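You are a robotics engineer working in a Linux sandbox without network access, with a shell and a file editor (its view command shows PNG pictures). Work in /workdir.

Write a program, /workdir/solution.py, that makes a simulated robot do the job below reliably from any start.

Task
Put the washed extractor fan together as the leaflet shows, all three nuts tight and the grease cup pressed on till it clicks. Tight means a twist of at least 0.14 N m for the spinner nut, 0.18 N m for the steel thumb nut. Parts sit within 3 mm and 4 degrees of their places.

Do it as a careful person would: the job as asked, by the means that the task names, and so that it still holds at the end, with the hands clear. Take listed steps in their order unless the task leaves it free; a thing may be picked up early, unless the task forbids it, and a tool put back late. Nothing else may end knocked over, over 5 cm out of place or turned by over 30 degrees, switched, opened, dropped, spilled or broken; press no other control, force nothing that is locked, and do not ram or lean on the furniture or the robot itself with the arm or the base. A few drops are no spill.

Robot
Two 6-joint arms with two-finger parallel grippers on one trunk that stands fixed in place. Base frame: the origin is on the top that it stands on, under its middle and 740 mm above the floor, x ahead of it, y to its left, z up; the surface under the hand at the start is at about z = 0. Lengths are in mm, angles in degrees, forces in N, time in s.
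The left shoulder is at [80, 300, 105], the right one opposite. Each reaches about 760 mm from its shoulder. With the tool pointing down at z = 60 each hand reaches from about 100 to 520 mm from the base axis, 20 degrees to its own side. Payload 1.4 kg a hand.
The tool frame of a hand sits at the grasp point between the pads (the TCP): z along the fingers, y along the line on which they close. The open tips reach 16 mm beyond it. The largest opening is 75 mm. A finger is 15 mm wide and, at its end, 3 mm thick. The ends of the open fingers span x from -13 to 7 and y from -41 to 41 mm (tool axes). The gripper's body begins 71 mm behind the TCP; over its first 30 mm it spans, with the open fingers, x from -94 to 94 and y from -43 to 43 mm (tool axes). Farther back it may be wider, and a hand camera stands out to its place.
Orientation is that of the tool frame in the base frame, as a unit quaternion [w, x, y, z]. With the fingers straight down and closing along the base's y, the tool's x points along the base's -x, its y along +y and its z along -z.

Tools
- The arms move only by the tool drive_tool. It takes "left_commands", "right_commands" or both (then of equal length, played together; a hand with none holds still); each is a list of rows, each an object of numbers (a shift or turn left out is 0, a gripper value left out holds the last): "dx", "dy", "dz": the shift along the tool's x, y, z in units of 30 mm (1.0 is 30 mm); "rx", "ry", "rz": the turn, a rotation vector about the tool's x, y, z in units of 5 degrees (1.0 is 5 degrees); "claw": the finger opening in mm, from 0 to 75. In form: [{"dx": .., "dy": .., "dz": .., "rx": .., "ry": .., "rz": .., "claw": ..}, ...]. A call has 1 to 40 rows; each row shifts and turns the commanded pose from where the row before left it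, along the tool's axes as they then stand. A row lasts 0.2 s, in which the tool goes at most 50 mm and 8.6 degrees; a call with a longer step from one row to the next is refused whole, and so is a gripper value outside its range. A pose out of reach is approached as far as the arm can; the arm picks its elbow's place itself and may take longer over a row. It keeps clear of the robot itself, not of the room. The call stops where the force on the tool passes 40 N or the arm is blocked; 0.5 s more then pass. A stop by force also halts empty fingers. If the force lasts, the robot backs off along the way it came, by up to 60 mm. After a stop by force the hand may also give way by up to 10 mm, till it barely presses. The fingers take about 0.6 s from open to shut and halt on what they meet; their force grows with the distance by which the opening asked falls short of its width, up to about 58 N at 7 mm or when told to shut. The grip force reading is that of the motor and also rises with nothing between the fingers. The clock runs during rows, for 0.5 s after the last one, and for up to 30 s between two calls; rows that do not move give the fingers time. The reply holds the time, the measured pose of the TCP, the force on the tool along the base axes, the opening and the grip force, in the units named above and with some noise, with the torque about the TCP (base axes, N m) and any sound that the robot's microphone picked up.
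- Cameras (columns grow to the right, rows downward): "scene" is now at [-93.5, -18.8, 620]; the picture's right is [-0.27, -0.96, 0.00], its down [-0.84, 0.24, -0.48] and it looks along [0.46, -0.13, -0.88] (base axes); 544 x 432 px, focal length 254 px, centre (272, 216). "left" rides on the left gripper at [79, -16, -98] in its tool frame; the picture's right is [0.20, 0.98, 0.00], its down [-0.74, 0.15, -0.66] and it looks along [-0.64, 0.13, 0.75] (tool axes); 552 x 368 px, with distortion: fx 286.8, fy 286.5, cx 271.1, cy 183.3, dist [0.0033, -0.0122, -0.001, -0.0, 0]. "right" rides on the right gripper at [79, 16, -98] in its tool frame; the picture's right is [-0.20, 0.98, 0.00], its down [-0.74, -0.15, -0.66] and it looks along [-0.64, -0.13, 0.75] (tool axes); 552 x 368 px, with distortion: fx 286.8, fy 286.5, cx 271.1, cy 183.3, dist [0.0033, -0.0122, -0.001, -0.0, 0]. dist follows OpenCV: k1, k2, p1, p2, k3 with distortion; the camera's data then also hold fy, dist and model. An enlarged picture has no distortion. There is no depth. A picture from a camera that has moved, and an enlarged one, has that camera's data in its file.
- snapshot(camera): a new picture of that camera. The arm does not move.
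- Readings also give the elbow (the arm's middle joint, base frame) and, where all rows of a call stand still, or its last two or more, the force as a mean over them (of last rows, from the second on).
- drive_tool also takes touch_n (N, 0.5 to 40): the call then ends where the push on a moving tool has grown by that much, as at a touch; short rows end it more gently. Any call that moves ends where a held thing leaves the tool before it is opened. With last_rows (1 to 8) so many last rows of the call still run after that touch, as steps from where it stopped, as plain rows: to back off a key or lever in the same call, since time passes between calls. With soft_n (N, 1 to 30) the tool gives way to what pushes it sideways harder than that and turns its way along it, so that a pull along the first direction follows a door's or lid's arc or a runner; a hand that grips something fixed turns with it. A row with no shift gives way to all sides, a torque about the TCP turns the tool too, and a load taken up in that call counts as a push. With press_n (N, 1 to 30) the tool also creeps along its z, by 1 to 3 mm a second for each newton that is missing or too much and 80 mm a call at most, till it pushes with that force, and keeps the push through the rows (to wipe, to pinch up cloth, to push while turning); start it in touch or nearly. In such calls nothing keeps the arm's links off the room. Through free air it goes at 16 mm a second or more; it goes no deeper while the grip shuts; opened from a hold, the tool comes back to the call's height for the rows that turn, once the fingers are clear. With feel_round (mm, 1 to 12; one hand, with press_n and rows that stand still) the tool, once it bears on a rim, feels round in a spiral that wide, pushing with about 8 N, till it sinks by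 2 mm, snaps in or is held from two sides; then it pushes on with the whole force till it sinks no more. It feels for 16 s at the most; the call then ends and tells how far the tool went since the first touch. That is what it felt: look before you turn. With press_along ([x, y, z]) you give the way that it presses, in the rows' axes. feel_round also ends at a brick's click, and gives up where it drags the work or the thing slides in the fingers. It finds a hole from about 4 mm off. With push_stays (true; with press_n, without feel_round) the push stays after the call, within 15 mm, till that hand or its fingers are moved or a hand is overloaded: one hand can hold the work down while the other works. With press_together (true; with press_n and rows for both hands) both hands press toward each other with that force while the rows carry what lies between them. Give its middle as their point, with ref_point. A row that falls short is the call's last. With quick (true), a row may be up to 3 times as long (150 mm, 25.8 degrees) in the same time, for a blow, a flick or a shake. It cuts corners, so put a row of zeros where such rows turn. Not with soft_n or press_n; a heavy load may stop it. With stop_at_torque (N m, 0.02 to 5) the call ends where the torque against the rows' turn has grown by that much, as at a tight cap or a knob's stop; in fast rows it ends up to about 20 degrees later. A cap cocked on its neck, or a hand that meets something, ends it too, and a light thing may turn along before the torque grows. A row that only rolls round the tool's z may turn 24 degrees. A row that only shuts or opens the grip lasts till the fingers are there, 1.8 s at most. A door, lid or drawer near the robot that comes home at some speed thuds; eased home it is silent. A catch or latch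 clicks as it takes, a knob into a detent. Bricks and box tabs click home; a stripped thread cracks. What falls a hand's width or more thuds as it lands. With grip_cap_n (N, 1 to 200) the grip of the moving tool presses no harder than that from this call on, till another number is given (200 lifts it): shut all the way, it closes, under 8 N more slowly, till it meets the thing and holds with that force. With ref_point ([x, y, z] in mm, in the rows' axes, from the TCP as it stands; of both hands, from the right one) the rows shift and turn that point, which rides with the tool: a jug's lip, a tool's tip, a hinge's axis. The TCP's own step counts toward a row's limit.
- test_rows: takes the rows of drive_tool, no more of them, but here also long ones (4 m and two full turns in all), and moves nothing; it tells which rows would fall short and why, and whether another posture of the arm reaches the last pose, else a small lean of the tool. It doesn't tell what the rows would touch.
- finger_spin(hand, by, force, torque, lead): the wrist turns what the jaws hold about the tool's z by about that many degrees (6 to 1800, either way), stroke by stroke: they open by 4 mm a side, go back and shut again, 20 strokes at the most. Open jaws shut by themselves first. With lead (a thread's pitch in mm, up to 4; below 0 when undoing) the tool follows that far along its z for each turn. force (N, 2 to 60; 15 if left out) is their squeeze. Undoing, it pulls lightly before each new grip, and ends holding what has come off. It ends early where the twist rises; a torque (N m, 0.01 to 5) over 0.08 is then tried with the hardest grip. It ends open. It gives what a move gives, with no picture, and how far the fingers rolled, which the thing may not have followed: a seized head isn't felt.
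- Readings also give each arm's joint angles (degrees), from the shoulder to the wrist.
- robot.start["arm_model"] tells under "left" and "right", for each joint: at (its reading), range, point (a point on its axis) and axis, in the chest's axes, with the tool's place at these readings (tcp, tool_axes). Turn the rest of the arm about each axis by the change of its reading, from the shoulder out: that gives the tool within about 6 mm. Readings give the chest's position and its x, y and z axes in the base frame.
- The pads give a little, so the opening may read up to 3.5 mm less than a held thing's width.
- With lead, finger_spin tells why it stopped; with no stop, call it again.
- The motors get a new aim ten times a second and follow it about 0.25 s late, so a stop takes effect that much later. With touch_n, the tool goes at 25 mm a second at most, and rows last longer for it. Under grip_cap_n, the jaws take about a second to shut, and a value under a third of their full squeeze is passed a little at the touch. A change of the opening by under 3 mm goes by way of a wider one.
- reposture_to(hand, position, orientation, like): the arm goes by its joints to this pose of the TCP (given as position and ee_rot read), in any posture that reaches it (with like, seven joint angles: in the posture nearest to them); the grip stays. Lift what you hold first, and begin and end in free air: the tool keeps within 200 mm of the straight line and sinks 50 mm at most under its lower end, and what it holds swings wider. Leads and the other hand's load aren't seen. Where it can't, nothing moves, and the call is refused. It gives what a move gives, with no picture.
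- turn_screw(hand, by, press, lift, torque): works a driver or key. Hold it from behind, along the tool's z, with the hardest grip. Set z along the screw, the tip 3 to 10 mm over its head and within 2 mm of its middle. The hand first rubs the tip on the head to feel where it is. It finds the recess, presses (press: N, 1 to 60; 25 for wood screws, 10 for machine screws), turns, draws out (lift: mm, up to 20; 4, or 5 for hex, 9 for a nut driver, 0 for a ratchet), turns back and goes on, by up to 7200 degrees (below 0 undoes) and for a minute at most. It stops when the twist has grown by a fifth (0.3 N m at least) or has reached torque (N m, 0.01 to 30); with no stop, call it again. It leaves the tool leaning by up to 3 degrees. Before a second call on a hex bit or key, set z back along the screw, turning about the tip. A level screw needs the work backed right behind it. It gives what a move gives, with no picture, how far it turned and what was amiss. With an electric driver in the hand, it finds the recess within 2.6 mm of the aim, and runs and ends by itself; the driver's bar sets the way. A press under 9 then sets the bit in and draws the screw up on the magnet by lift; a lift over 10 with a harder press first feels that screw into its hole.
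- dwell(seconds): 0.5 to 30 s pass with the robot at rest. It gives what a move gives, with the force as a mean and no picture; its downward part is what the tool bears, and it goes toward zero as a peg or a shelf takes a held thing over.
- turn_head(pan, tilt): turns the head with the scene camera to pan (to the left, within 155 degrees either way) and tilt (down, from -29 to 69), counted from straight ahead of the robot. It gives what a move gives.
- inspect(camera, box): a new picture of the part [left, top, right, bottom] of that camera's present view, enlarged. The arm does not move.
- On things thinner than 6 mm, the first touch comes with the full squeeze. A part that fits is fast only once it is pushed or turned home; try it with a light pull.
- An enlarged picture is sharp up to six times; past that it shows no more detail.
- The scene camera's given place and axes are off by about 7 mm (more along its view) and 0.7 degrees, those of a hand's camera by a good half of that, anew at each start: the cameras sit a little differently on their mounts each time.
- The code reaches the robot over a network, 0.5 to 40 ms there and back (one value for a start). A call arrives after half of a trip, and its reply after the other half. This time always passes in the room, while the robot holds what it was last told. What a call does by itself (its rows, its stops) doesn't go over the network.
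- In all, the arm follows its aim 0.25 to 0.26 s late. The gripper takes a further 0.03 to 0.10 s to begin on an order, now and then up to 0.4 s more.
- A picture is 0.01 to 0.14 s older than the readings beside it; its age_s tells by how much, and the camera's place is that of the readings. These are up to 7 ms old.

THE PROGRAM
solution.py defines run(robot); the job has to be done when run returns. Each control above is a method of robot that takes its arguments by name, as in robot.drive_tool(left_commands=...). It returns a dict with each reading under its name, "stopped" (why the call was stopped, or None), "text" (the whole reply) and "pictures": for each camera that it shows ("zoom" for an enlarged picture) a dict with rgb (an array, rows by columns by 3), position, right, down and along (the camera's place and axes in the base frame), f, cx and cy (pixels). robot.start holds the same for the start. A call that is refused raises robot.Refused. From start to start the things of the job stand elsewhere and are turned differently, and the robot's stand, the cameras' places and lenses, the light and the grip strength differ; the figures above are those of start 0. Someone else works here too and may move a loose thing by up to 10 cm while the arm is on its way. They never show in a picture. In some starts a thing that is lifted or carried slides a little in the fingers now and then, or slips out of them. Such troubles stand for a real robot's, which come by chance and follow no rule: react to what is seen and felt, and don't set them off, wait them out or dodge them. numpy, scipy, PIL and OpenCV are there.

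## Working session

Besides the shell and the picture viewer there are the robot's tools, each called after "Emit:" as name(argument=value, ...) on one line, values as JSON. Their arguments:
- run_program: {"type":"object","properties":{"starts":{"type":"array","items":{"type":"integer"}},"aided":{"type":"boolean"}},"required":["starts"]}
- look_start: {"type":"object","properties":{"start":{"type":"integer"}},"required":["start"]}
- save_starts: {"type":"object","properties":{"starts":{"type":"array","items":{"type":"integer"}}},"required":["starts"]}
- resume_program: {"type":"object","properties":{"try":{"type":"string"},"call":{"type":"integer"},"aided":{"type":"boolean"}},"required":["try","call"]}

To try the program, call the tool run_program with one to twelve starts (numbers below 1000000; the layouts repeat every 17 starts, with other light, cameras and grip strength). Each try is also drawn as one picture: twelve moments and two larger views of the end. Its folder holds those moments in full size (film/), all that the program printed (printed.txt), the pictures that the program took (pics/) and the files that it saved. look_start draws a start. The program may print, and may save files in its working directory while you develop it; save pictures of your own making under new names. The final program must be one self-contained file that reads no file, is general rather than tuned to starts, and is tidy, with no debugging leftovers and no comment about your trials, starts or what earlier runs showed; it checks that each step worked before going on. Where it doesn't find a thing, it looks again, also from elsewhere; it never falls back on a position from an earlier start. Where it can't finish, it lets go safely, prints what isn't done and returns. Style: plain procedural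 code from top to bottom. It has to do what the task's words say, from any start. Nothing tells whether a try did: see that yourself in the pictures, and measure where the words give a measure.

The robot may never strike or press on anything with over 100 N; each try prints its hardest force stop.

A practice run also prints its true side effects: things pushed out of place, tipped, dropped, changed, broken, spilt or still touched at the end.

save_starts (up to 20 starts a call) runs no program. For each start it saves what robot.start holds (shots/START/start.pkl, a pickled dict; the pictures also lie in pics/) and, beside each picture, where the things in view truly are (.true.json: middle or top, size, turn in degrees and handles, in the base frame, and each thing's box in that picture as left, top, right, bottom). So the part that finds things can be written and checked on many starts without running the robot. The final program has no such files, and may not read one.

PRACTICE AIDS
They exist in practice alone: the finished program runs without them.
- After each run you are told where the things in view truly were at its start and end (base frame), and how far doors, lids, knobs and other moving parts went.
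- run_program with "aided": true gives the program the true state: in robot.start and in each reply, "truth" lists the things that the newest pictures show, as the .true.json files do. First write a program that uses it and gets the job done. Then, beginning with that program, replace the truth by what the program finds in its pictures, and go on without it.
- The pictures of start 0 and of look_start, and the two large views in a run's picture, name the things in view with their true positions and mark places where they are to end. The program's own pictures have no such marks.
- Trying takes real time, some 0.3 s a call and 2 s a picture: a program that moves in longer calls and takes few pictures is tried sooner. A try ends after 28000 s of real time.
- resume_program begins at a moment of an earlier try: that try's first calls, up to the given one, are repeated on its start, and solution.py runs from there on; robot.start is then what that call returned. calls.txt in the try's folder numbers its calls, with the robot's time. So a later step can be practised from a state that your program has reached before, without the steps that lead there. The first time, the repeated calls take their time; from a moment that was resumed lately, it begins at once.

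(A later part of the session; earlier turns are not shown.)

```bash
cd /workdir/src; cat 40_motion.py
```

```text
# ---------------------------------------------------------------- moving the arms

STIFFNESS = np.array([80.0, 80.0, 80.0, 10.0, 10.0, 10.0])  # N m a radian
SWIVEL_PLAY = 0.14
WEIGHT = {'spacer': 0.05, 'wheel': 1.0, 'spinner': 0.15, 'cowl': 1.0, 'guard': 1.0, 'thumb': 0.35, 'cup': 0.2}  # N
PARKED = {hand: np.array([0.0, -40.0, 95.0, 50.0, 0.0, -100.0 * side]) for hand, side in SIDE.items()}
STRETCHED = {hand: np.array([0.0, 15.0, 45.0, 45.0, 0.0, -100.0 * side]) for hand, side in SIDE.items()}
READY = np.array([0.0, -25.0, 85.0, 72.0, 0.0, 0.0])


def take_readings(reply):
    S['read'] = reply
    for hand, side in SIDE.items():
        j = reply[hand + '_joint angles']
        q = np.array([-side * j[0], j[1], j[3], j[4], side * (j[5] - 90), side * j[6]])
        tcp = forward(hand, q)[:3, 3]
        J = np.stack([(forward(hand, q + 0.1 * e)[:3, 3] - tcp) * 10 for e in np.eye(6)], 1)
        q = q + J.T @ np.linalg.solve(J @ J.T + 12 * np.eye(3), reply[hand + '_position'] - tcp)
        turned = q[0] - S['q'].get(hand, q)[0]
        S['play'][hand] = float(np.clip(S['play'].get(hand, 0) - turned, -SWIVEL_PLAY, SWIVEL_PLAY))
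        S['q'][hand] = q


def act(name, **arguments):
    try:
        reply = getattr(S['robot'], name)(**arguments)
    except S['robot'].Refused as refusal:
        raise RuntimeError('%s was refused: %s' % (name, refusal))
    if 'left_position' in reply:
        take_readings(reply)
    for sound in re.findall('click|snap|pop', reply['text'].partition('heard')[2]):
        S['clicked'] = sound != 'pop' and (S['clicked'] or 'cup' in S['held'].values())
    dbg_call(name, arguments, reply)  #DBG
    return reply


def opening(hand):
    return S['read'][hand + '_grip_width']


def strain(hand, q, point, force, twist=0.0):
    """How far the aim must lie from the joints q for an upward force at a point of the tool and a twist about the upright."""
    T = forward(hand, q)
    moves = [forward(hand, q + 0.1 * e) @ inv(T) for e in np.eye(6)]
    work = [force * (apply(M @ T, point) - apply(T, point))[2] / 1000 + twist * M[1, 0] for M in moves]
    return np.degrees(np.array(work) / np.radians(0.1) / STIFFNESS)


def dead_band(hand):
    """By how much friction keeps each joint short of its aim."""
    reach = norm((S['read'][hand + '_position'] - arm_base(hand))[:2])
    return np.array([0.25, 0.11 + reach / 740, 0.45, 0.4, 0.36, 0.33])


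def sag(hand, q):
    name = S['held'][hand]
    return strain(hand, q, middle(name, S['grip'][hand]), WEIGHT[kind(name)]) if name else np.zeros(6)


def aim_of(hand):
    """The joints as commanded; at the start and after a call that was cut short they are set anew."""
    if S['aim'][hand] is None:
        q, side = S['q'][hand] + sag(hand, S['q'][hand]), SIDE[hand]
        T, like = forward(hand, q), [-side * q[0], q[1], 0, q[2], q[3], 90 + side * q[4], side * q[5]]
        try:
            act('reposture_to', hand=hand, position=T[:3, 3].tolist(), like=[float(v) for v in like],
                orientation=np.roll(Rotation.from_matrix(T[:3, :3]).as_quat(), 1).tolist())
        except RuntimeError:
            q = S['q'][hand]
        S['aim'][hand] = q
    return S['aim'][hand]


def lead_of(hand):
    """By how much the joints' aim pulls against their friction."""
    return aim_of(hand) - S['q'][hand] - sag(hand, S['q'][hand])


def row_between(A, B):
    D = inv(A) @ B
    return dict(zip(('dx', 'dy', 'dz', 'rx', 'ry', 'rz'), np.r_[D[:3, 3] / 30, turn_of(D) / 5].tolist()))


def drive(hand, aims, pace=30.0, spin=7.5, claw=None, rest=0, **options):
    """Commands these joints one after another, at most pace mm and spin degrees a row.

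    False where turning a nut was cut short; any other stop is an error."""
    corners = [aim_of(hand)] + list(aims)
    way = corners[:1]
    for a, b in zip(corners, corners[1:]):
        way += list(np.linspace(a, b, int(abs(b - a).max() / 4) + 2)[1:])
    poses = [forward(hand, q) for q in way]
    clock = np.cumsum([0] + [max(norm(B[:3, 3] - A[:3, 3]) / pace, norm(turn_of(inv(A) @ B)) / spin, 1e-6)
                             for A, B in zip(poses, poses[1:])])
    poses = [forward(hand, [np.interp(t, clock, joint) for joint in np.transpose(way)])
             for t in np.linspace(0, clock[-1], int(clock[-1]) + 2)]
    rows = [row_between(A, B) if aims else {} for A, B in zip(poses, poses[1:])] + [{} for _ in range(rest)]
    if claw is not None:
        rows[0]['claw'] = float(np.clip(claw, 0, 75))
    if spin > 8.5:
        options['quick'] = True
    for first in range(0, len(rows), 40):
        S['aim'][hand] = None
        reply = act('drive_tool', **{hand + '_commands': rows[first:first + 40]}, **options)
        if 'stop_at_torque' in options and any(word in (reply['stopped'] or '') for word in ('torque', 'held thing')):
            return False
        if reply['stopped']:
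            raise RuntimeError(reply['stopped'])
        if 'out of reach' in reply['text']:
            raise RuntimeError('the %s arm fell short' % hand)
    S['aim'][hand] = way[-1]
    return True


def follow(hand, way, pace=30.0, push=0.0, **options):
    """Takes the joints along a way, each aimed a little ahead against its friction, pushing down by so many N."""
    band = dead_band(hand)
    aims, lead, last = [], np.clip(lead_of(hand), -band, band), S['q'][hand]
    for q in way:
        lead = np.clip(lead + 4 * (q - last), -0.85 * band, 0.85 * band)
        aims.append(q + lead + sag(hand, q) + (strain(hand, q, FINGER_TIP, -push) if push else 0))
        last = q
    return drive(hand, aims, pace, **options)


def straight(hand, A, B):
    count = int(max(norm(B[:3, 3] - A[:3, 3]) / 4, norm(turn_of(inv(A) @ B)) / 5)) + 1
    return [joints_for(hand, blend(A, B, (k + 1) / count)) for k in range(count)]


def glide(hand, T, pace=10.0, **options):
    return follow(hand, straight(hand, tool_now(hand), T), pace, **options)


def lean_on(hand, lead, **options):
    """Aims the joints so far from where they are."""
    aim_of(hand)
    drive(hand, [S['q'][hand] + sag(hand, S['q'][hand]) + lead], **options)


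def settle(hand, T, points=(FINGER_TIP,), within=0.6, tries=12):
    """Corrects the aim till these points of the tool are where pose T has them.

    The last bit is left to the shoulder, for the height, and to the wrist, which have the finest steps."""
    where = lambda pose_: apply(pose_, points) * [1, 1, 0.4]
    for count in range(tries):
        q, now = joints_now(hand), tool_now(hand)
        miss, askew = where(T) - where(now), norm(turn_of(inv(now) @ T)) > 1.0 + 0.08 * count
        if norm(miss).max() < within * (1 + count / 20) and not askew:
            break
        lack = joints_for(hand, T) - q
        if askew or norm(miss).max() > 3.5:
            lack *= abs(lack) > 0.12
        else:
            J = np.stack([(where(true_tool(hand, q + e)) - where(now)).ravel() for e in np.diag([0, 1, 0, 1, 1, 1])], 1)
            lack = np.linalg.solve(J.T @ J + 0.3 * np.eye(6), J.T @ miss.ravel())
            lack *= abs(lack) * abs(J).max(0) > 0.35 * within
        way, lead = np.sign(lack), lead_of(hand)
        lean_on(hand, np.clip(np.where(way, way * np.maximum(way * lead, 0.6 * dead_band(hand)) + 0.85 * lack, 0.3 * lead), -3, 3))
    dbg('   settle', count, miss.ravel() / np.tile([1, 1, 0.4], len(points)))  #DBG


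def dip(hand, depth):
    """Lowers the hand by the shoulder alone, which at the studs' height moves it straight down."""
    reach = norm((S['read'][hand + '_position'] - arm_base(hand))[:2]) - 20
    lean_on(hand, np.eye(6)[1] * (dead_band(hand) + np.degrees(depth / reach)), pace=2.5)


def set_claw(hand, width, force=200):
    drive(hand, [], claw=width, rest=1, grip_cap_n=force)


def park(hand):
    if not S['parked'][hand]:
        follow(hand, route(hand, READY) + [PARKED[hand]], 40)
        S['parked'][hand] = True


def wake(hand):
    park(OTHER[hand])
    if S['parked'][hand]:
        S['parked'][hand] = False
        follow(hand, [READY], 40, spin=12)


# ---------------------------------------------------------------- keeping clear of things

HAND_BODY = np.vstack([grid(np.linspace(-94, 94, 11), np.linspace(-43, 43, 5), (-71,)),
                       grid((-94, -45, 0, 50, 104), (-48, 0, 48), (-100, -135)), grid((-85, 0), (-40, 40), (-180, -230))])
# the open hand as the robot keeps it off itself: x, y, z, radius, and how far y follows the opening
HAND_BALLS = np.vstack([np.linspace(a, b, 5) * [1, side, 1, 1, side] for side in (1, -1) for a, b in (
    ((-3, 35, 8, 21, 0.5), (-3, 55, -66, 21, 0.5)), ((-81, 44, -64, 33, 0), (-16, 34, -46, 33, 0.15)))] + [(85, 0, -105, 32, 0)])


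def finger_points(width):
    slices = np.array(FINGER_SLICES, float)[::-1]
    points = []
    for z in (16, 8, -2, -11, -25, -40, -58):
        x0, x1, thick = (np.interp(z, slices[:, 3], slices[:, i]) for i in range(3))
        points += [(x, side * (width / 2 + y), z) for x in np.linspace(x0, x1, 2 + int((x1 - x0) / 14))
                   for y in (0, thick) for side in (1, -1)]
    return np.array(points)


def tube_gap(points, inner, outer, foot, top, x=0.0, y=0.0):
    radius = np.hypot(points[:, 0] - x, points[:, 1] - y)
    side, over = np.maximum(radius - outer, inner - radius), np.maximum(points[:, 2] - top, foot - points[:, 2])
    return np.hypot(np.maximum(side, 0), np.maximum(over, 0)) + np.minimum(np.maximum(side, over), 0)


def box_gap(points, low, high):
    out = np.maximum(np.array(low) - points, points - np.array(high))
    return norm(np.maximum(out, 0)) + np.minimum(out.max(1), 0)


def gap(points, skip=(), ground=True):
    """The least distance from these points to the things, the robot's feet, the table and the bounds of the work place."""
    gaps = [tube_gap(points, -9, 24, 0, 700), tube_gap(points, -9, 50, 0, 25)]
    gaps += [tube_gap(points - arm_base(hand), -9, 55, 0, 145) for hand in SIDE]
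    on_board = apply(inv(S['board']), points)
    gaps.append(-box_gap(on_board, (-600, -700, -900), (380, 690, 900)))
    if ground:
        gaps += [points[:, 2], box_gap(on_board, (-160, -450, -50), (160, 450, BOARD_TOP))]
    for name, T in S['at'].items():
        if name in skip:
            continue
        local = apply(inv(T), points)
        if name == 'leaflet':
            gaps.append(box_gap(local, (-210, -10, -400), (210, 300, 0)))
            continue
        if name == 'plate' and ground:
            gaps.append(box_gap(local, (-115, -100, 0), (115, 100, 12)))
        if norm(local[:, :2]).min() < shape_of(name)['radius'] + 60:
            gaps += [tube_gap(local, a, b, foot, top, x, y) for x, y, a, b, foot, top in cover(name)['veils']]
    return float(min(g.min() for g in gaps))


def self_gap(hand, q, width=None):
    """How far the hand is from where the arm would halt to keep off the trunk and the arms' feet and upper arms."""
    shoulder, elbow, wrist, _, tool = links(hand, q)
    arm = np.vstack([np.linspace(elbow[:3, 3], wrist[:3, 3], 6), np.linspace(wrist[:3, 3], apply(tool, [-44, 0, -90]), 4)])
    shut = 75 - (opening(hand) if width is None else width)
    points, gaps = apply(tool, HAND_BALLS[:, :3] - HAND_BALLS[:, 4:] * [0, shut, 0]), [norm(arm[:, :2]).min() - 72]
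    own, other = arm_base(hand), arm_base(OTHER[hand])
    for a, b, radius in ((own + [18, -80, 43], own + [18, 80, 43], 15), (shoulder[:3, 3], apply(shoulder, [-62, 0, UPPER_ARM]), 35),
                         (other + [18, -80, 43], other + [18, 80, 43], 19), (other + [20, 0, 60], other + [0, 0, 130], 45),
                         (0 * UP, 700 * UP, 15), (0 * UP, 36 * UP, 40)):
        along = np.clip((points - a) @ (b - a) / norm(b - a) ** 2, 0, 1)
        gaps.append((norm(points - a - along[:, None] * (b - a)) - HAND_BALLS[:, 3] - radius).min())
    return min(gaps)


def carried_points(hand, width=None):
    points = [HAND_BODY, finger_points(opening(hand) if width is None else width)]
    if S['held'][hand]:
        points.append(apply(S['grip'][hand], hull(S['held'][hand])))
    return np.vstack(points)


def raised(hand, T, rise):
    """The pose T lifted, leaning outward as far as the wrist needs for it, and drawn outward as far as the upper arm does."""
    outward, room = rz(heading(T[:3, 3] - arm_base(hand))), self_gap(hand, joints_for(hand, T))
    for least, away, lean in itertools.product((min(room - 1, 9), min(room - 4, 2)), range(0, int(rise) + 1, 8), range(0, 61, 3)):
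        lifted = pose(outward @ ry(-lean) @ outward.T @ T[:3, :3], T[:3, 3] + outward @ [away, 0, rise])
        q = joints_for(hand, lifted)
        if leeway(q) > 1.5 and self_gap(hand, q) > least:
            return lifted
    raise RuntimeError('the %s hand cannot rise here' % hand)


def lift(hand, rise, pace=6.0):
    T = tool_now(hand)
    follow(hand, [joints_for(hand, raised(hand, T, z)) for z in np.linspace(0, rise, int(rise / 5) + 2)[1:]], pace)


def ladder(hand, q, room):
    """The joints q, and those of ever higher poses over them, as far as there is room."""
    rungs = [q]
    for rise in (20, 40, 80, 120, 160, 200, 240, 280):
        try:
            T = raised(hand, true_tool(hand, q), rise)
        except RuntimeError:
            break
        if T[2, 3] > 380 or room(joints_for(hand, T)) < min(room(q) - 3, 8):
            break
        rungs.append(joints_for(hand, T))
    return rungs


def route(hand, goal):
    """The lowest way of the joints to goal on which the hand and its load keep clear of everything, if need be with a detour."""
    start, points = S['q'][hand], carried_points(hand)
    room = lambda q: min(gap(apply(true_tool(hand, q), points)), self_gap(hand, q) + 3)
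    up, down, at_ends = ladder(hand, start, room), ladder(hand, goal, room), min(room(start), room(goal))
    heights = sorted(itertools.product(range(len(up)), range(len(down))), key=sum)
    detours = [0] * len(heights) + list(S['chance'].normal(0, [6, 8, 14, 10, 5, 25], (1500, 6)) * np.linspace(0.8, 2.5, 1500)[:, None])
    best = (-1e9, None)
    for (i, j), detour in zip(itertools.cycle(heights), detours):
        via = (up[i] + down[j]) / 2 + detour
        if np.any(detour) and leeway(via) < 3:
            continue
        way = np.vstack([np.linspace(end, via, int(abs((end - via) / [2, 2, 2, 2, 5, 5]).max()) + 2) for end in (up[i], down[j])])
        least = 1e9
        for q in S['chance'].permutation(way):
            least = min(least, room(q))
            if least <= best[0]:
                break
        if least > best[0]:
            best = (least, up[1:i + 1] + [via] + down[j::-1])
        if best[0] > 16 or ((len(way) < 11 or np.any(detour)) and best[0] > min(at_ends - 2, 11)):
            return best[1]
    if best[0] < 6:
        raise RuntimeError('no clear way for the %s arm' % hand)
    return best[1]


def travel(hand, goal):
    """Takes the arm through free air to the joints goal."""
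    wake(hand)
    follow(hand, route(hand, goal), 25.0 if S['held'][hand] else 40.0)


def hover(hand, T, rise, claw=None):
    """Takes the hand, opened so wide, to so far over pose T."""
    if claw is not None:
        set_claw(hand, claw)
    travel(hand, joints_for(hand, raised(hand, T, rise)))
```

```bash
cd /workdir/src; cat 60_survey.py 70_handle.py
```

```text
# ---------------------------------------------------------------- finding the things

BY_SIZE = ('cowl', 'guard', 'wheel', 'cup', 'spacer', 'spinner', 'thumb 1', 'thumb 2')


def panorama():
    """The scene camera's view of the table, pieced together from enlarged pictures."""
    height, width = S['start']['pictures']['scene']['rgb'].shape[:2]
    boxes = [[[i * width // 4, j * height // 4, (i + 1) * width // 4, (j + 1) * height // 4] for i in range(4)] for j in range(3)]
    tiles = [[add_gradients(dict(act('inspect', camera='scene', box=box)['pictures']['zoom'])) for box in row] for row in boxes]
    first = tiles[0][0]
    axes = Rotation.from_matrix(np.stack([first[axis] for axis in ('right', 'down', 'along')], 1))
    S.setdefault('scene', pose(axes.as_matrix(), first['position']))
    picture = dict(first, pose=S['scene'], camera='scene', grain=np.median([tile['grain'] for row in tiles for tile in row]))
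    for layer in ('rgb', 'gx', 'gy'):
        picture[layer] = np.vstack([np.hstack([tile.pop(layer) for tile in row]) for row in tiles])
    picture['mask'] = mask_robot(picture)
    dbg_panorama(picture)  #DBG
    return picture


def table_grid(pitch, z):
    return np.stack(np.meshgrid(np.arange(-80.0, 760, pitch), np.arange(-780.0, 780, pitch), [z]), -1)[:, :, 0]


def sweep(picture, shape, places):
    """How well a shape's circles and lines match the picture, with the shape at each of these places."""
    points, ways, _ = outline(dict(shape, walls=()), UP, shape['radius'] / 4)
    eye, (f, cx, cy) = inv(picture['pose']), np.float32([picture['f'], picture['cx'], picture['cy']])
    field = edge_field(picture, max(1.5, round(0.55 * norm(places[0, 1] - places[0, 0]) * f / picture['pose'][2, 3])))
    X, Y, Z = cv2.split(np.float32(apply(eye, places)))
    score = 0
    for point, way in zip(np.float32(points @ eye[:3, :3].T), np.float32(ways @ eye[:3, :3].T)):
        depth = np.maximum(Z + point[2], 5)
        x, y = (X + point[0]) / depth, (Y + point[1]) / depth
        a, b = way[1] - y * way[2], x * way[2] - way[0]
        A, B = cv2.split(cv2.remap(field, x * f + cx, y * f + cy, cv2.INTER_NEAREST))
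        score += (A * (a * a - b * b) + B * (2 * a * b)) / (a * a + b * b + 1e-6)
    return score / (1000 * len(points))


def peaks(score, places, apart):
    """The places at which the score is highest within so many steps, the best first."""
    top = (score >= cv2.dilate(score, np.ones((2 * apart + 1, 2 * apart + 1), np.uint8))) & (score > 0.01)
    return places[top][np.argsort(-score[top])][:400]


def find_board(picture):
    places = table_grid(4, BOARD_TOP)
    red, green, blue = np.moveaxis(sample(picture['rgb'], project(picture, places)).astype(np.float32), -1, 0)
    bluish = np.float32((blue > 1.2 * red + 3) & (blue > green))
    options = []
    for yaw in range(-20, 21):
        x, y = np.meshgrid(np.arange(-320, 321, 4), np.arange(-480, 481, 4))
        inside = (abs(np.stack([x, y], -1) @ rz(yaw)[:2, :2]) < [160, 450]).all(-1)
        score = cv2.filter2D(bluish, -1, np.float32(inside / inside.sum()), borderType=cv2.BORDER_CONSTANT)
        options.append((score.max(), pose(rz(yaw), places.reshape(-1, 3)[score.argmax()] * [1, 1, 0])))
    share, S['board'] = max(options, key=lambda option: option[0])
    dbg('board', share, S['board'])  #DBG
    if share < 0.3:
        raise RuntimeError('the board is not found')


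def find_plate(picture):
    """Finds the plate roughly: its middle by the rings that show on it, then its turn by its outline."""
    top = next((name for name in ('guard', 'cowl') if name in S['fitted']), 'plate')
    lift = 0 if top == 'plate' else SEATS[top][2, 3]
    rings = dict(radius=60, circles=[(0, 0, r, z + lift) for x, _, r, z in SHAPES[top]['circles'] if x == 0 and r > 15])
    places, eye, options = table_grid(3, BOARD_TOP), inv(picture['pose']), []
    for place, yaw in itertools.product(peaks(sweep(picture, rings, places), places, 8)[:4], range(0, 360, 3)):
        M = eye @ pose(rz(yaw), place)
        score = slide(picture, SHAPES['plate'], M, 8, [(cover(name), M @ SEATS[name]) for name in S['fitted']], 3)
        options.append((score.max(), pose(rz(yaw), at_height(picture, project(picture, place) + best_shift(score), BOARD_TOP))))
    if not options:
        raise RuntimeError('the plate is not found')
    return max(options, key=lambda option: option[0])[1]


def level(picture, plate):
    """Corrects the scene camera's pose so that the board lies flat on the table, and places the plate on it."""
    board, eye = S['board'], picture['pose']
    close = photo('scene', apply(plate, hull('plate')), 15)
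    layers = [(picture, SHAPES['board'], lambda x: inv(eye @ step(x[:6])) @ board @ step(x[6:12]))]
    layers += [(p, SHAPES['plate'], lambda x: inv(eye @ step(x[:6])) @ plate @ step(x[12:18])) for p in (picture, close)]
    x, marks = align(layers, [6, 6, 10, 0.7, 0.7, 0.7, 15, 15, 0.01, 0.01, 0.01, 2, 15, 15, 0.5, 1, 1, 3], 10, rounds=12)
    dbg('level', x, marks[:3]); dbg_draw('level', layers[2:3], x)  #DBG
    if min(marks[0][0], marks[2][0]) < 0.45:
        raise RuntimeError('the plate is not found')
    S['scene'] = picture['pose'] = eye @ step(x[:6])
    S['board'], S['at']['plate'] = board @ step(x[6:12]), plate @ step(x[12:18])


def find_leaflet(picture):
    """Finds the leaflet, which leans back behind the board, so that the hands keep off it."""
    places, options = table_grid(6, 0), []
    for yaw in range(-9, 10, 3):
        T = pose(S['board'][:3, :3] @ rz(yaw - 90) @ rx(60))
        score = sweep(picture, dict(radius=120, lines=apply(T, SHAPES['leaflet']['lines'])), places)
        score *= apply(inv(S['board']), places)[..., 0] > 120
        options.append((score.max(), shift(*places.reshape(-1, 3)[score.argmax()]) @ T))
    S['at']['leaflet'] = max(options, key=lambda option: option[0])[1]
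    dbg('leaflet', [o[0] for o in options], S['at']['leaflet'], dbg_truth('leaflet'))  #DBG


def plate_fit(picture, plate, spread):
    """The marks and the pose of the plate, with what is fitted on it, within about so many mm of a pose."""
    at = lambda x: inv(picture['pose']) @ plate @ step(x)
    layers = [(picture, SHAPES['plate'], at)] + scenery(picture, ['plate'] + S['fitted'])
    layers += [(picture, cover(name), lambda x, name=name: at(x) @ SEATS[name]) for name in S['fitted']]
    x, marks = align(layers, spread * np.array([1, 1, 0.02, 0.1, 0.1, 0.5]), spread, rounds=8)
    return *marks[0], plate @ step(x)


def follow_plate(whole=None):
    """Brings the plate's place up to date, with a view of the whole table however far it has gone; gives how far it has."""
    old = new = S['at']['plate']
    picture = whole or photo('scene', apply(old, hull('plate')), 20)
    still, best = plate_fit(picture, old, 0.02), plate_fit(picture, old, 5)
    if whole and max(still[0], best[0]) < 0.7:
        best = max(best, plate_fit(picture, find_plate(picture), 8), key=lambda fit: fit[2])
    if best[0] > 0.6 and best[2] > 1.15 * max(still[2], 0) + 40:
        dbg('plate', still[:3], best[:3], inv(old) @ best[3], dbg_truth('plate'))  #DBG
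        new = best[3] @ pose(rz(180 * ((inv(old) @ best[3])[0, 0] < 0)))
    elif still[0] < 0.45 and still[1] > 0.1:
        raise RuntimeError('the plate is not where it was')
    for name in ['plate'] + S['fitted']:
        S['at'][name] = new @ inv(old) @ S['at'][name]
    return norm(apply(new, hull('plate')) - apply(old, hull('plate'))).max()


def thumbnail(picture):
    return np.log(cv2.GaussianBlur(picture['rgb'].astype(np.float32), (0, 0), 2)[::2, ::2] + 20)


def only_new(picture):
    """A panorama with none but the edges that have come since all parts were last accounted for."""
    change = thumbnail(picture) - S['earlier'][1]
    height, width = change.shape[:2]
    tiles = change.reshape(3, height // 3, 4, width // 4, 3)
    new = abs(tiles - np.median(tiles, (1, 3), keepdims=True)).max(-1).reshape(height, width) > 0.1
    new = cv2.resize(cv2.dilate(np.uint8(new), np.ones((5, 5), np.uint8)), None, fx=2, fy=2)[..., None]
    kept = {key: picture[key] for key in ('rgb', 'mask', 'grain', 'pose', 'camera', 'f', 'cx', 'cy')}
    return dict(kept, gx=picture['gx'] * new, gy=picture['gy'] * new)


def likely_places(picture, name, apart):
    """Where the middle of a part may be seen, judged by its circles and its colour; the likeliest first."""
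    shape, pitch = round_edges(name), 4 if name in ('cowl', 'guard') else 2
    places = table_grid(pitch, BOARD_TOP / 2)
    points = peaks(sweep(picture, dict(shape, radius=min(shape['radius'], 40)), places), places, int(apart / pitch))
    points = points + UP * shape['height'] / 2
    return points[has_colour(picture, name, points)]


def search(picture, name):
    """Looks for a loose part all over a picture; gives its pose or None."""
    radius, eye, fits = shape_of(name)['radius'], picture['pose'][:3, 3], []
    doubts = lambda fit: sum(norm(fit[3][:3, 3] - point) < 15 for point in S['not there'])
    points = likely_places(picture, name, 3 + radius / 7)
    for point in points[~covered(points, eye, name)][:8]:
        fits.append(match(picture, name, point, 18 if name == 'cowl' else 6, aslant=False))
        dbg('  try', name, point, fits[-1])  #DBG
        if plain(fits[-1]) and fits[-1][2] > 0.6 and not doubts(fits[-1]):
            break
    if picture.get('comparable') and not any(plain(fit) and fit[2] > 0.5 and not doubts(fit) for fit in fits):
        new, top = only_new(picture), ground_under(S['at']['plate'][:3, 3])
        for point in likely_places(new, name, radius)[:3]:
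            high = at_height(picture, project(picture, point), top + shape_of(name)['height'] / 2)
            fits.append(match(new, name, high if ground_under(high) == top else point, 12 + radius / 2))
            dbg('  new', name, point, fits[-1])  #DBG
    return max([fit for fit in fits if sure(picture, name, fit)], key=lambda fit: fit[2] - 0.2 * doubts(fit), default=[None])[-1]


def review(picture, wanted):
    """Checks the loose parts' places against a picture, and looks for the wanted ones and those that have gone."""
    loose = [name for name in BY_SIZE if name not in S['fitted'] and name not in S['held'].values()]
    gone = []
    for name in [name for name in loose if name in S['at'] and picture['camera'] == 'scene']:
        fit = refined(picture, name, slid_over_table(picture, name, S['at'][name], 8)[1], 2.5)
        if sure(picture, name, fit):
            S['at'][name] = fit[3]
        elif visible(picture, shape_of(name), inv(picture['pose']) @ S['at'][name], covers(picture, name))[-1] > 0.6:
            dbg('gone', name, fit)  #DBG
            gone.append(name)
            del S['at'][name]
    for name in [name for name in loose if name not in S['at'] and name in (*wanted, *gone)]:
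        T = search(picture, name)
        dbg('found', name, T, dbg_truth(name))  #DBG
        if T is not None:
            S['at'][name] = T
            S['hand view'].pop(name, None)


def other_views():
    """Pictures of what the parked arms hide and then, from the hands, of the whole work place."""
    try:
        for hand in SIDE:
            follow(hand, [STRETCHED[hand]], 40)
        picture = panorama()
    finally:
        for hand in SIDE:
            follow(hand, [PARKED[hand]], 40)
    yield picture
    targets = [*apply(S['at']['plate'], ring(130, 0, 4)), *(arm_base(hand) + [60, 90 * side, 0] for hand, side in SIDE.items()),
               *apply(S['board'], grid((-130, 130), (-450, -225, 0, 225, 450), (0,)))]
    for target in targets if S['hands'] else ():
        hand = nearest_hands(target)[0]
        for q in view_postures(hand, target, 2):
            travel(hand, q)
            set_claw(hand, 75)
            yield photo(hand, target, 160)


def survey(*wanted):
    """Brings the places of the plate and the loose parts up to date, and looks from elsewhere for wanted ones that do not show."""
    for hand in SIDE:
        park(hand)
    picture = panorama()
    if 'plate' not in S['at']:
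        find_board(picture)
        level(picture, find_plate(picture))
        find_leaflet(picture)
    follow_plate(picture)
    picture['comparable'] = S['earlier'][1] is not None
    for view in itertools.chain([picture], other_views()):
        review(view, wanted)
        if all(name in S['at'] for name in wanted):
            break
    if S['earlier'][0] != len(S['fitted']) and all(name in S['at'] for name in BY_SIZE):
        S['earlier'] = len(S['fitted']), thumbnail(picture)


def locate(name):
    """The pose of a loose part, after a close look at how it lies."""
    survey(name)
    if name not in S['at']:
        raise RuntimeError('the %s is not found' % name)
    T = S['at'][name]
    picture = S['scene view'][name] = photo('scene', apply(T, hull(name)), 20)
    fit = match(picture, name, middle(name, T), 6, T, S['hand view'].get(name))
    dbg('locate', name, fit, dbg_truth(name)); dbg_show('locate' + name, picture, name, fit[3])  #DBG
    S['at'][name] = grounded(picture, name, fit[3] if sure(picture, name, fit) else T)
    return S['at'][name]


# ---------------------------------------------------------------- picking up and putting down

# how high the fingertips are on a part, and how wide it is there
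GRASPS = {'spacer': (2.0, 24), 'wheel': (21.0, 40), 'spinner': (3.5, 30), 'cowl': (68.0, 3),
          'guard': (7.0, 44), 'thumb': (4.0, 26), 'cup': (14.0, 54)}
SEATS = {'spacer': shift(z=36), 'wheel': shift(z=46), 'spinner': shift(z=78), 'cowl': shift(z=12), 'guard': shift(z=102),
         'thumb 1': shift(STUD_X, 0, 107), 'thumb 2': shift(-STUD_X, 0, 107), 'cup': shift(z=107)}
# how far over its seat a part first meets what it goes on
ENTRY = {'spacer': 54, 'wheel': 44, 'spinner': 12, 'cowl': 86, 'guard': 18, 'thumb': 13, 'cup': 15}
# how far over its seat it comes to rest by itself
STOP = {'spinner': 6.5, 'thumb': 7.0, 'cup': 2.5}
LEANS = (10, 15, 5, 20, 25, 0, 30)


def seat_of(name):
    return S['at']['plate'] @ SEATS[name]


def grasp_of(name, lean, side=1):
    """The pose of a part in the frame of the tool that holds it, leaning against its axis by so much."""
    if abs(lean) > 45:
        return shift(z=11) @ inv(pose(ry(-lean) @ DOWN, [0, 0, shape_of(name)['height'] / 2 + 2 * (kind(name) == 'thumb')]))
    height = GRASPS[kind(name)][0] + 6.3 * abs(np.sin(np.radians(lean)))
    return shift(*FINGER_TIP) @ inv(pose(ry(-lean) @ DOWN, [0, side * 80 * (name == 'cowl'), height]))


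def sides_of(name):
    return (1, -1) if name == 'cowl' else (1,)


def wide_for(name, spare):
    return min(75.0, GRASPS[kind(name)][1] + 2 * spare)


def failures(hand, T, turn=360.0):
    """How often this hand has failed to pick something up at about this place, turned by at most so much from pose T."""
    return sum(who == hand and norm(T[:2, 3] - F[:2, 3]) < 90 and norm(turn_of(inv(F) @ T)) < turn for who, F in S['failed grasps'])


def ease(hand, T, name, spare, rise):
    """How well the open hand can be at pose T, and so far above it; below zero it cannot."""
    q, width = joints_for(hand, T), wide_for(name, spare)
    high = q if leeway(q) < 2.5 else joints_for(hand, shift(z=rise) @ T)
    reach = min(leeway(q), leeway(high))
    if reach < 2.5:
        return reach - 100
    fingers = apply(T, finger_points(width))
    room = min(gap(fingers + 8 * UP, skip=[name], ground=False) - 2, gap(apply(T, HAND_BODY), skip=[name]) - 6,
               (min(self_gap(hand, q, width), self_gap(hand, high, width)) - 6) / 2)
    if room < 0 or gap(fingers, skip=[name]) < -0.5:
        return min(room, 0) - 1
    return (1 + min(reach, 10) / 10 + min(room, 8) / 6 - abs(q[5]) / 300 - abs(q[4]) / 200) * 0.7 ** failures(hand, T, 18)


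def best_turn(hand, name, place, grip, turns, spare, rise, shown=0.0):
    """Of the tool poses that hold a part at place, turned about its axis, the easiest, and how easy it is.

    shown is the worth of a view between the fingers for the scene camera."""
    def worth(T):
        easy = ease(hand, T, name, spare, rise)
        across = abs(unit((S['scene'] - T)[:2, 3]) @ T[:2, 1])
        return easy * (1 - shown * np.clip(across / 0.4 - 1, 0, 1))

    tools = [place @ pose(rz(turn)) @ inv(grip) for turn in turns]
    return max(((worth(T), T) for T in tools), key=lambda option: option[0])


def best_offer(hand, name, grip):
    turns = (0, 180) if name == 'guard' else range(0, 360, 10)
    return best_turn(hand, name, seat_of(name), grip, turns, 5, ENTRY[kind(name)] + 10, 0.15 * (kind(name) in SMALL))


def plan_grasp(hand, name, place):
    """How easy it is to take a part at this place so that the hand can also fit it, and the tool pose for that."""
    best = (0, None)
    for rank, lean in enumerate(LEANS):
        for side, spin in itertools.product(sides_of(name), range(0, 180, 10) if name == 'guard' else (0,)):
            grip = grasp_of(name, lean, side) @ pose(rz(spin))
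            putting = best_offer(hand, name, grip)[0] * 0.96 ** rank
            if putting > best[0]:
                taking, T = best_turn(hand, name, place, grip, (0, 180) if name == 'guard' else range(0, 360, 10), 9, 12)
                best = max(best, (min(taking * 1.2 * 0.96 ** rank, putting), T), key=lambda option: option[0])
    return best


def sight(hand, name, reach):
    """Finds a resting part anew with the hand's camera."""
    T = S['at'][name]
    picture = photo(hand, apply(T, hull(name)), reach + 6)
    fit = match(picture, name, middle(name, T), reach, T, S['scene view'].get(name))
    dbg('sight', name, fit, dbg_truth(name)); dbg_show('sight' + name, picture, name, fit[3])  #DBG
    if fit[0] < 0.58 or fit[1] < 0.25:
        S['not there'].append(S['at'].pop(name)[:3, 3])
        raise RuntimeError('the %s is not where it was' % name)
    S['at'][name], S['hand view'][name] = fit[3], picture
    return fit[3]


def grips(hand, name):
    """Whether the shut fingers stand as far apart as they do on this part."""
    return opening(hand) > 1 and abs(opening(hand) + 1.2 - GRASPS[kind(name)][1]) < 4


def check_hold(hand):
    """Measures how the part sits in the fingers, in which it may have slid or swung."""
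    name, pad, eye = S['held'][hand], shift(z=10), inv(S['mount'][hand])
    if not grips(hand, name):
        raise RuntimeError('the %s has left the fingers' % name)
    shape, old = shape_of(name), S['grip'][hand]
    picture = photo(hand, apply(tool_now(hand) @ old, hull(name)), 14)
    moved = lambda x: pad @ step(x) @ inv(pad) @ old
    slips = [np.array([x, 0, z, 0, pitch, 0.0]) for x, z, pitch in grid(range(-9, 10, 3), range(-3, 13, 3), range(-24, 25, 4))]
    slips.sort(key=lambda x: -slide(picture, shape, eye @ moved(x), 0, blur=5).max())
    fits = []
    for slip in [np.zeros(6)] + slips[:3]:
        x, marks = align([(picture, shape, lambda x: eye @ moved(slip + x))], [2, 0.5, 2, 4 if name == 'cowl' else 1.5, 3, 2], 3, rounds=9)
        fits.append((marks[0][2] * (1 if slip.any() else 1.15), marks[0][0], slip + x))
    _, found, slip = max(fits, key=lambda fit: fit[0])
    dbg('hold', name, slip, found, [f[0] for f in fits], opening(hand), dbg_truth(name)); dbg_show('hold' + name, picture, name, tool_now(hand) @ moved(slip))  #DBG
    if found < 0.5:
        raise RuntimeError('the %s is not held as it should be' % name)
    S['grip'][hand] = moved(slip)


def pick(hand, name, tool):
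    """Takes hold of a part with the tool at about this pose, and lifts it."""
    planned = S['at'][name]
    S['failed grasps'].append((hand, tool))
    depth = apply(planned, hull(name))[:, 2].max() - apply(tool, FINGER_TIP)[2]
    hover(hand, tool, depth + 35, wide_for(name, 9))
    for rise, reach in ((depth + 6, 18), (3, 5)):
        seen = sight(hand, name, reach)
        if tilt_of(seen, planned[:3, 2]) > 14:
            raise RuntimeError('the %s lies otherwise than it seemed' % name)
        spin = wrap(heading((inv(planned) @ seen)[:3, 0]), 180) if name == 'guard' else 0
        upright = np.eye(3) if kind(name) in SMALL and tilt_of(seen) < 8 else swing(planned[:3, 2], seen[:3, 2])
        goal = pose(upright @ rz(spin), middle(name, seen)) @ shift(*-middle(name, planned)) @ tool
        glide(hand, raised(hand, goal, rise), 10 if reach > 5 else 6)
    settle(hand, goal, within=0.8)
    dbg('grasp', name, apply(inv(goal) @ tool_now(hand), FINGER_TIP) - FINGER_TIP, S['read'][hand + '_wrist_force'], S['q'][hand])  #DBG
    set_claw(hand, 0)
    if not grips(hand, name):
        raise RuntimeError('the fingers missed the %s' % name)
    grip = inv(tool_now(hand)) @ S['at'].pop(name)
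    del S['hand view'][name]
    between = middle(name, inv(tool) @ planned)[1] - middle(name, grip)[1]
    S['held'][hand], S['grip'][hand] = name, shift(y=between) @ grip
    lift(hand, 22)
    check_hold(hand)
    S['failed grasps'].pop()


def let_go(hand, place):
    """Opens the fingers, leaves the part at place and draws the hand up clear of it."""
    name, T = S['held'][hand], tool_now(hand)
    S['held'][hand], S['at'][name] = None, place
    lean_on(hand, 0)
    set_claw(hand, wide_for(name, 6))
    lift(hand, max(apply(place, hull(name))[:, 2].max() - apply(T, FINGER_TIP)[2], 0) + 16)


def lower_till_it_rests(hand, T, spare=6.0):
    """Lowers the tool to pose T and on till the part is borne; gives how far over T it has ended."""
    glide(hand, shift(z=2) @ T, 5)
    for depth in np.arange(1.5, spare + 1, 2.5):
        glide(hand, shift(z=-depth) @ T, 2)
        over = (apply(tool_now(hand), FINGER_TIP) - apply(T, FINGER_TIP))[2]
        if over + depth > 1.8:
            break
    return over


def room_for(name, points):
    plate = box_gap(apply(inv(S['at']['plate']), points), (-115, -100, -20), (115, 100, 20)).min()
    return min(gap(points + 5 * UP, skip=[name], ground=False), plate)


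def free_spots(name, hand, near):
    """Places on flat ground in the hand's reach where a part would stand clear, the handiest first."""
    radius, spots = 85 if name == 'guard' else shape_of(name)['radius'], []
    rim = np.vstack([ring(r, 0, 20) for r in np.linspace(0, radius, 2 + int(radius / 25))])
    fitter = arm_base(nearest_hands(seat_of(name)[:3, 3])[0])
    for point in grid(np.arange(60, 500, 20), np.arange(-560, 561, 20), (0,)):
        beyond = abs(apply(inv(S['board']), point)[:2]) - [160, 450]
        point[2] = BOARD_TOP * (beyond[0] < 0)
        flat = beyond[1] < -25 and (beyond[0] < -25 or radius + 12 < beyond[0] < 110)
        if flat and 150 < norm(point - arm_base(hand)) < 540 + 60 * (name == 'cowl'):
            room = min(room_for(name, rim + point), 45)
            if room > 10:
                spots.append((abs(norm(point - fitter) - 300) + 0.3 * norm(point - near) - 3 * room, point))
    return [point for _, point in sorted(spots, key=lambda spot: spot[0])]


def landings(hand, name, grip, spots):
    """Tool poses that set a part, so held, down on these spots as upright as the wrist can get it."""
    lean = np.degrees(np.arctan2(grip[0, 2], -grip[2, 2]))
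    up = ry(-np.clip(lean, -34, 36)) @ -UP if abs(lean) > 36 else grip[:3, 2]
    low = (apply(grip, hull(name)) @ up).min()
    centre = middle(name, grip)
    sole = pose(swing(UP, up), centre + up * (low - centre @ up))
    for spot in spots:
        turns = [turn for turn in range(0, 360, 10) if name != 'guard'
                 or room_for(name, apply(pose(rz(turn), spot) @ inv(sole) @ grip, hull(name))) > 8]
        easy, tool = best_turn(hand, name, shift(*spot), sole, turns, 6, 25) if turns else (0, None)
        if easy > 0:
            yield tool


def move_nearer(name, least):
    """Sets a part that lies awkwardly on a better spot, if a grasp of more than the least ease can do that."""
    place, fitters = S['at'][name], nearest_hands(seat_of(name)[:3, 3])
    tilt = tilt_of(place)
    grasps = []
    for hand, lean, side in itertools.product(fitters, range(-180, 180, 5), sides_of(name)):
        for higher in (0, 2.5, 5)[:1 if tilt < 15 else 3] if abs(abs(lean) - tilt) < 42 else ():
            easy, T = best_turn(hand, name, shift(z=higher) @ place, grasp_of(name, lean, side), range(0, 360, 10), 9, 12)
            if easy > least:
                awkward = max(abs(lean - 5) - 20, 0) / 8 + higher / 4 + failures(hand, place) / 2
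                grasps.append((easy + (hand == fitters[0]) - awkward, hand, T))
                break
    spots = {hand: free_spots(name, hand, place[:3, 3])[:60] for hand in fitters}
    for _, hand, T in sorted(grasps, key=lambda option: -option[0])[:12]:
        for tool in itertools.islice(landings(hand, name, inv(T) @ place, spots[hand]), 12):
            landed = tool @ inv(T) @ place
            if tilt_of(landed) > 15 or plan_grasp(fitters[0], name, landed)[0] > least:
                dbg('move', name, hand, inv(T) @ place, landed)  #DBG
                pick(hand, name, T)
                put_down(hand, sorted(spots[hand], key=lambda spot: norm(spot - middle(name, landed))))
                return True
    return False


def put_down(hand, spots):
    """Puts the held part down on the first of these spots that will do."""
    name = S['held'][hand]
    tool = next(landings(hand, name, S['grip'][hand], spots), None)
    if tool is None:
        raise RuntimeError('there is no place to put the %s down' % name)
    hover(hand, tool, 22)
    over = lower_till_it_rests(hand, tool, 9)
    dbg('put down', name, over, tool @ S['grip'][hand])  #DBG
    let_go(hand, tool @ S['grip'][hand])
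```

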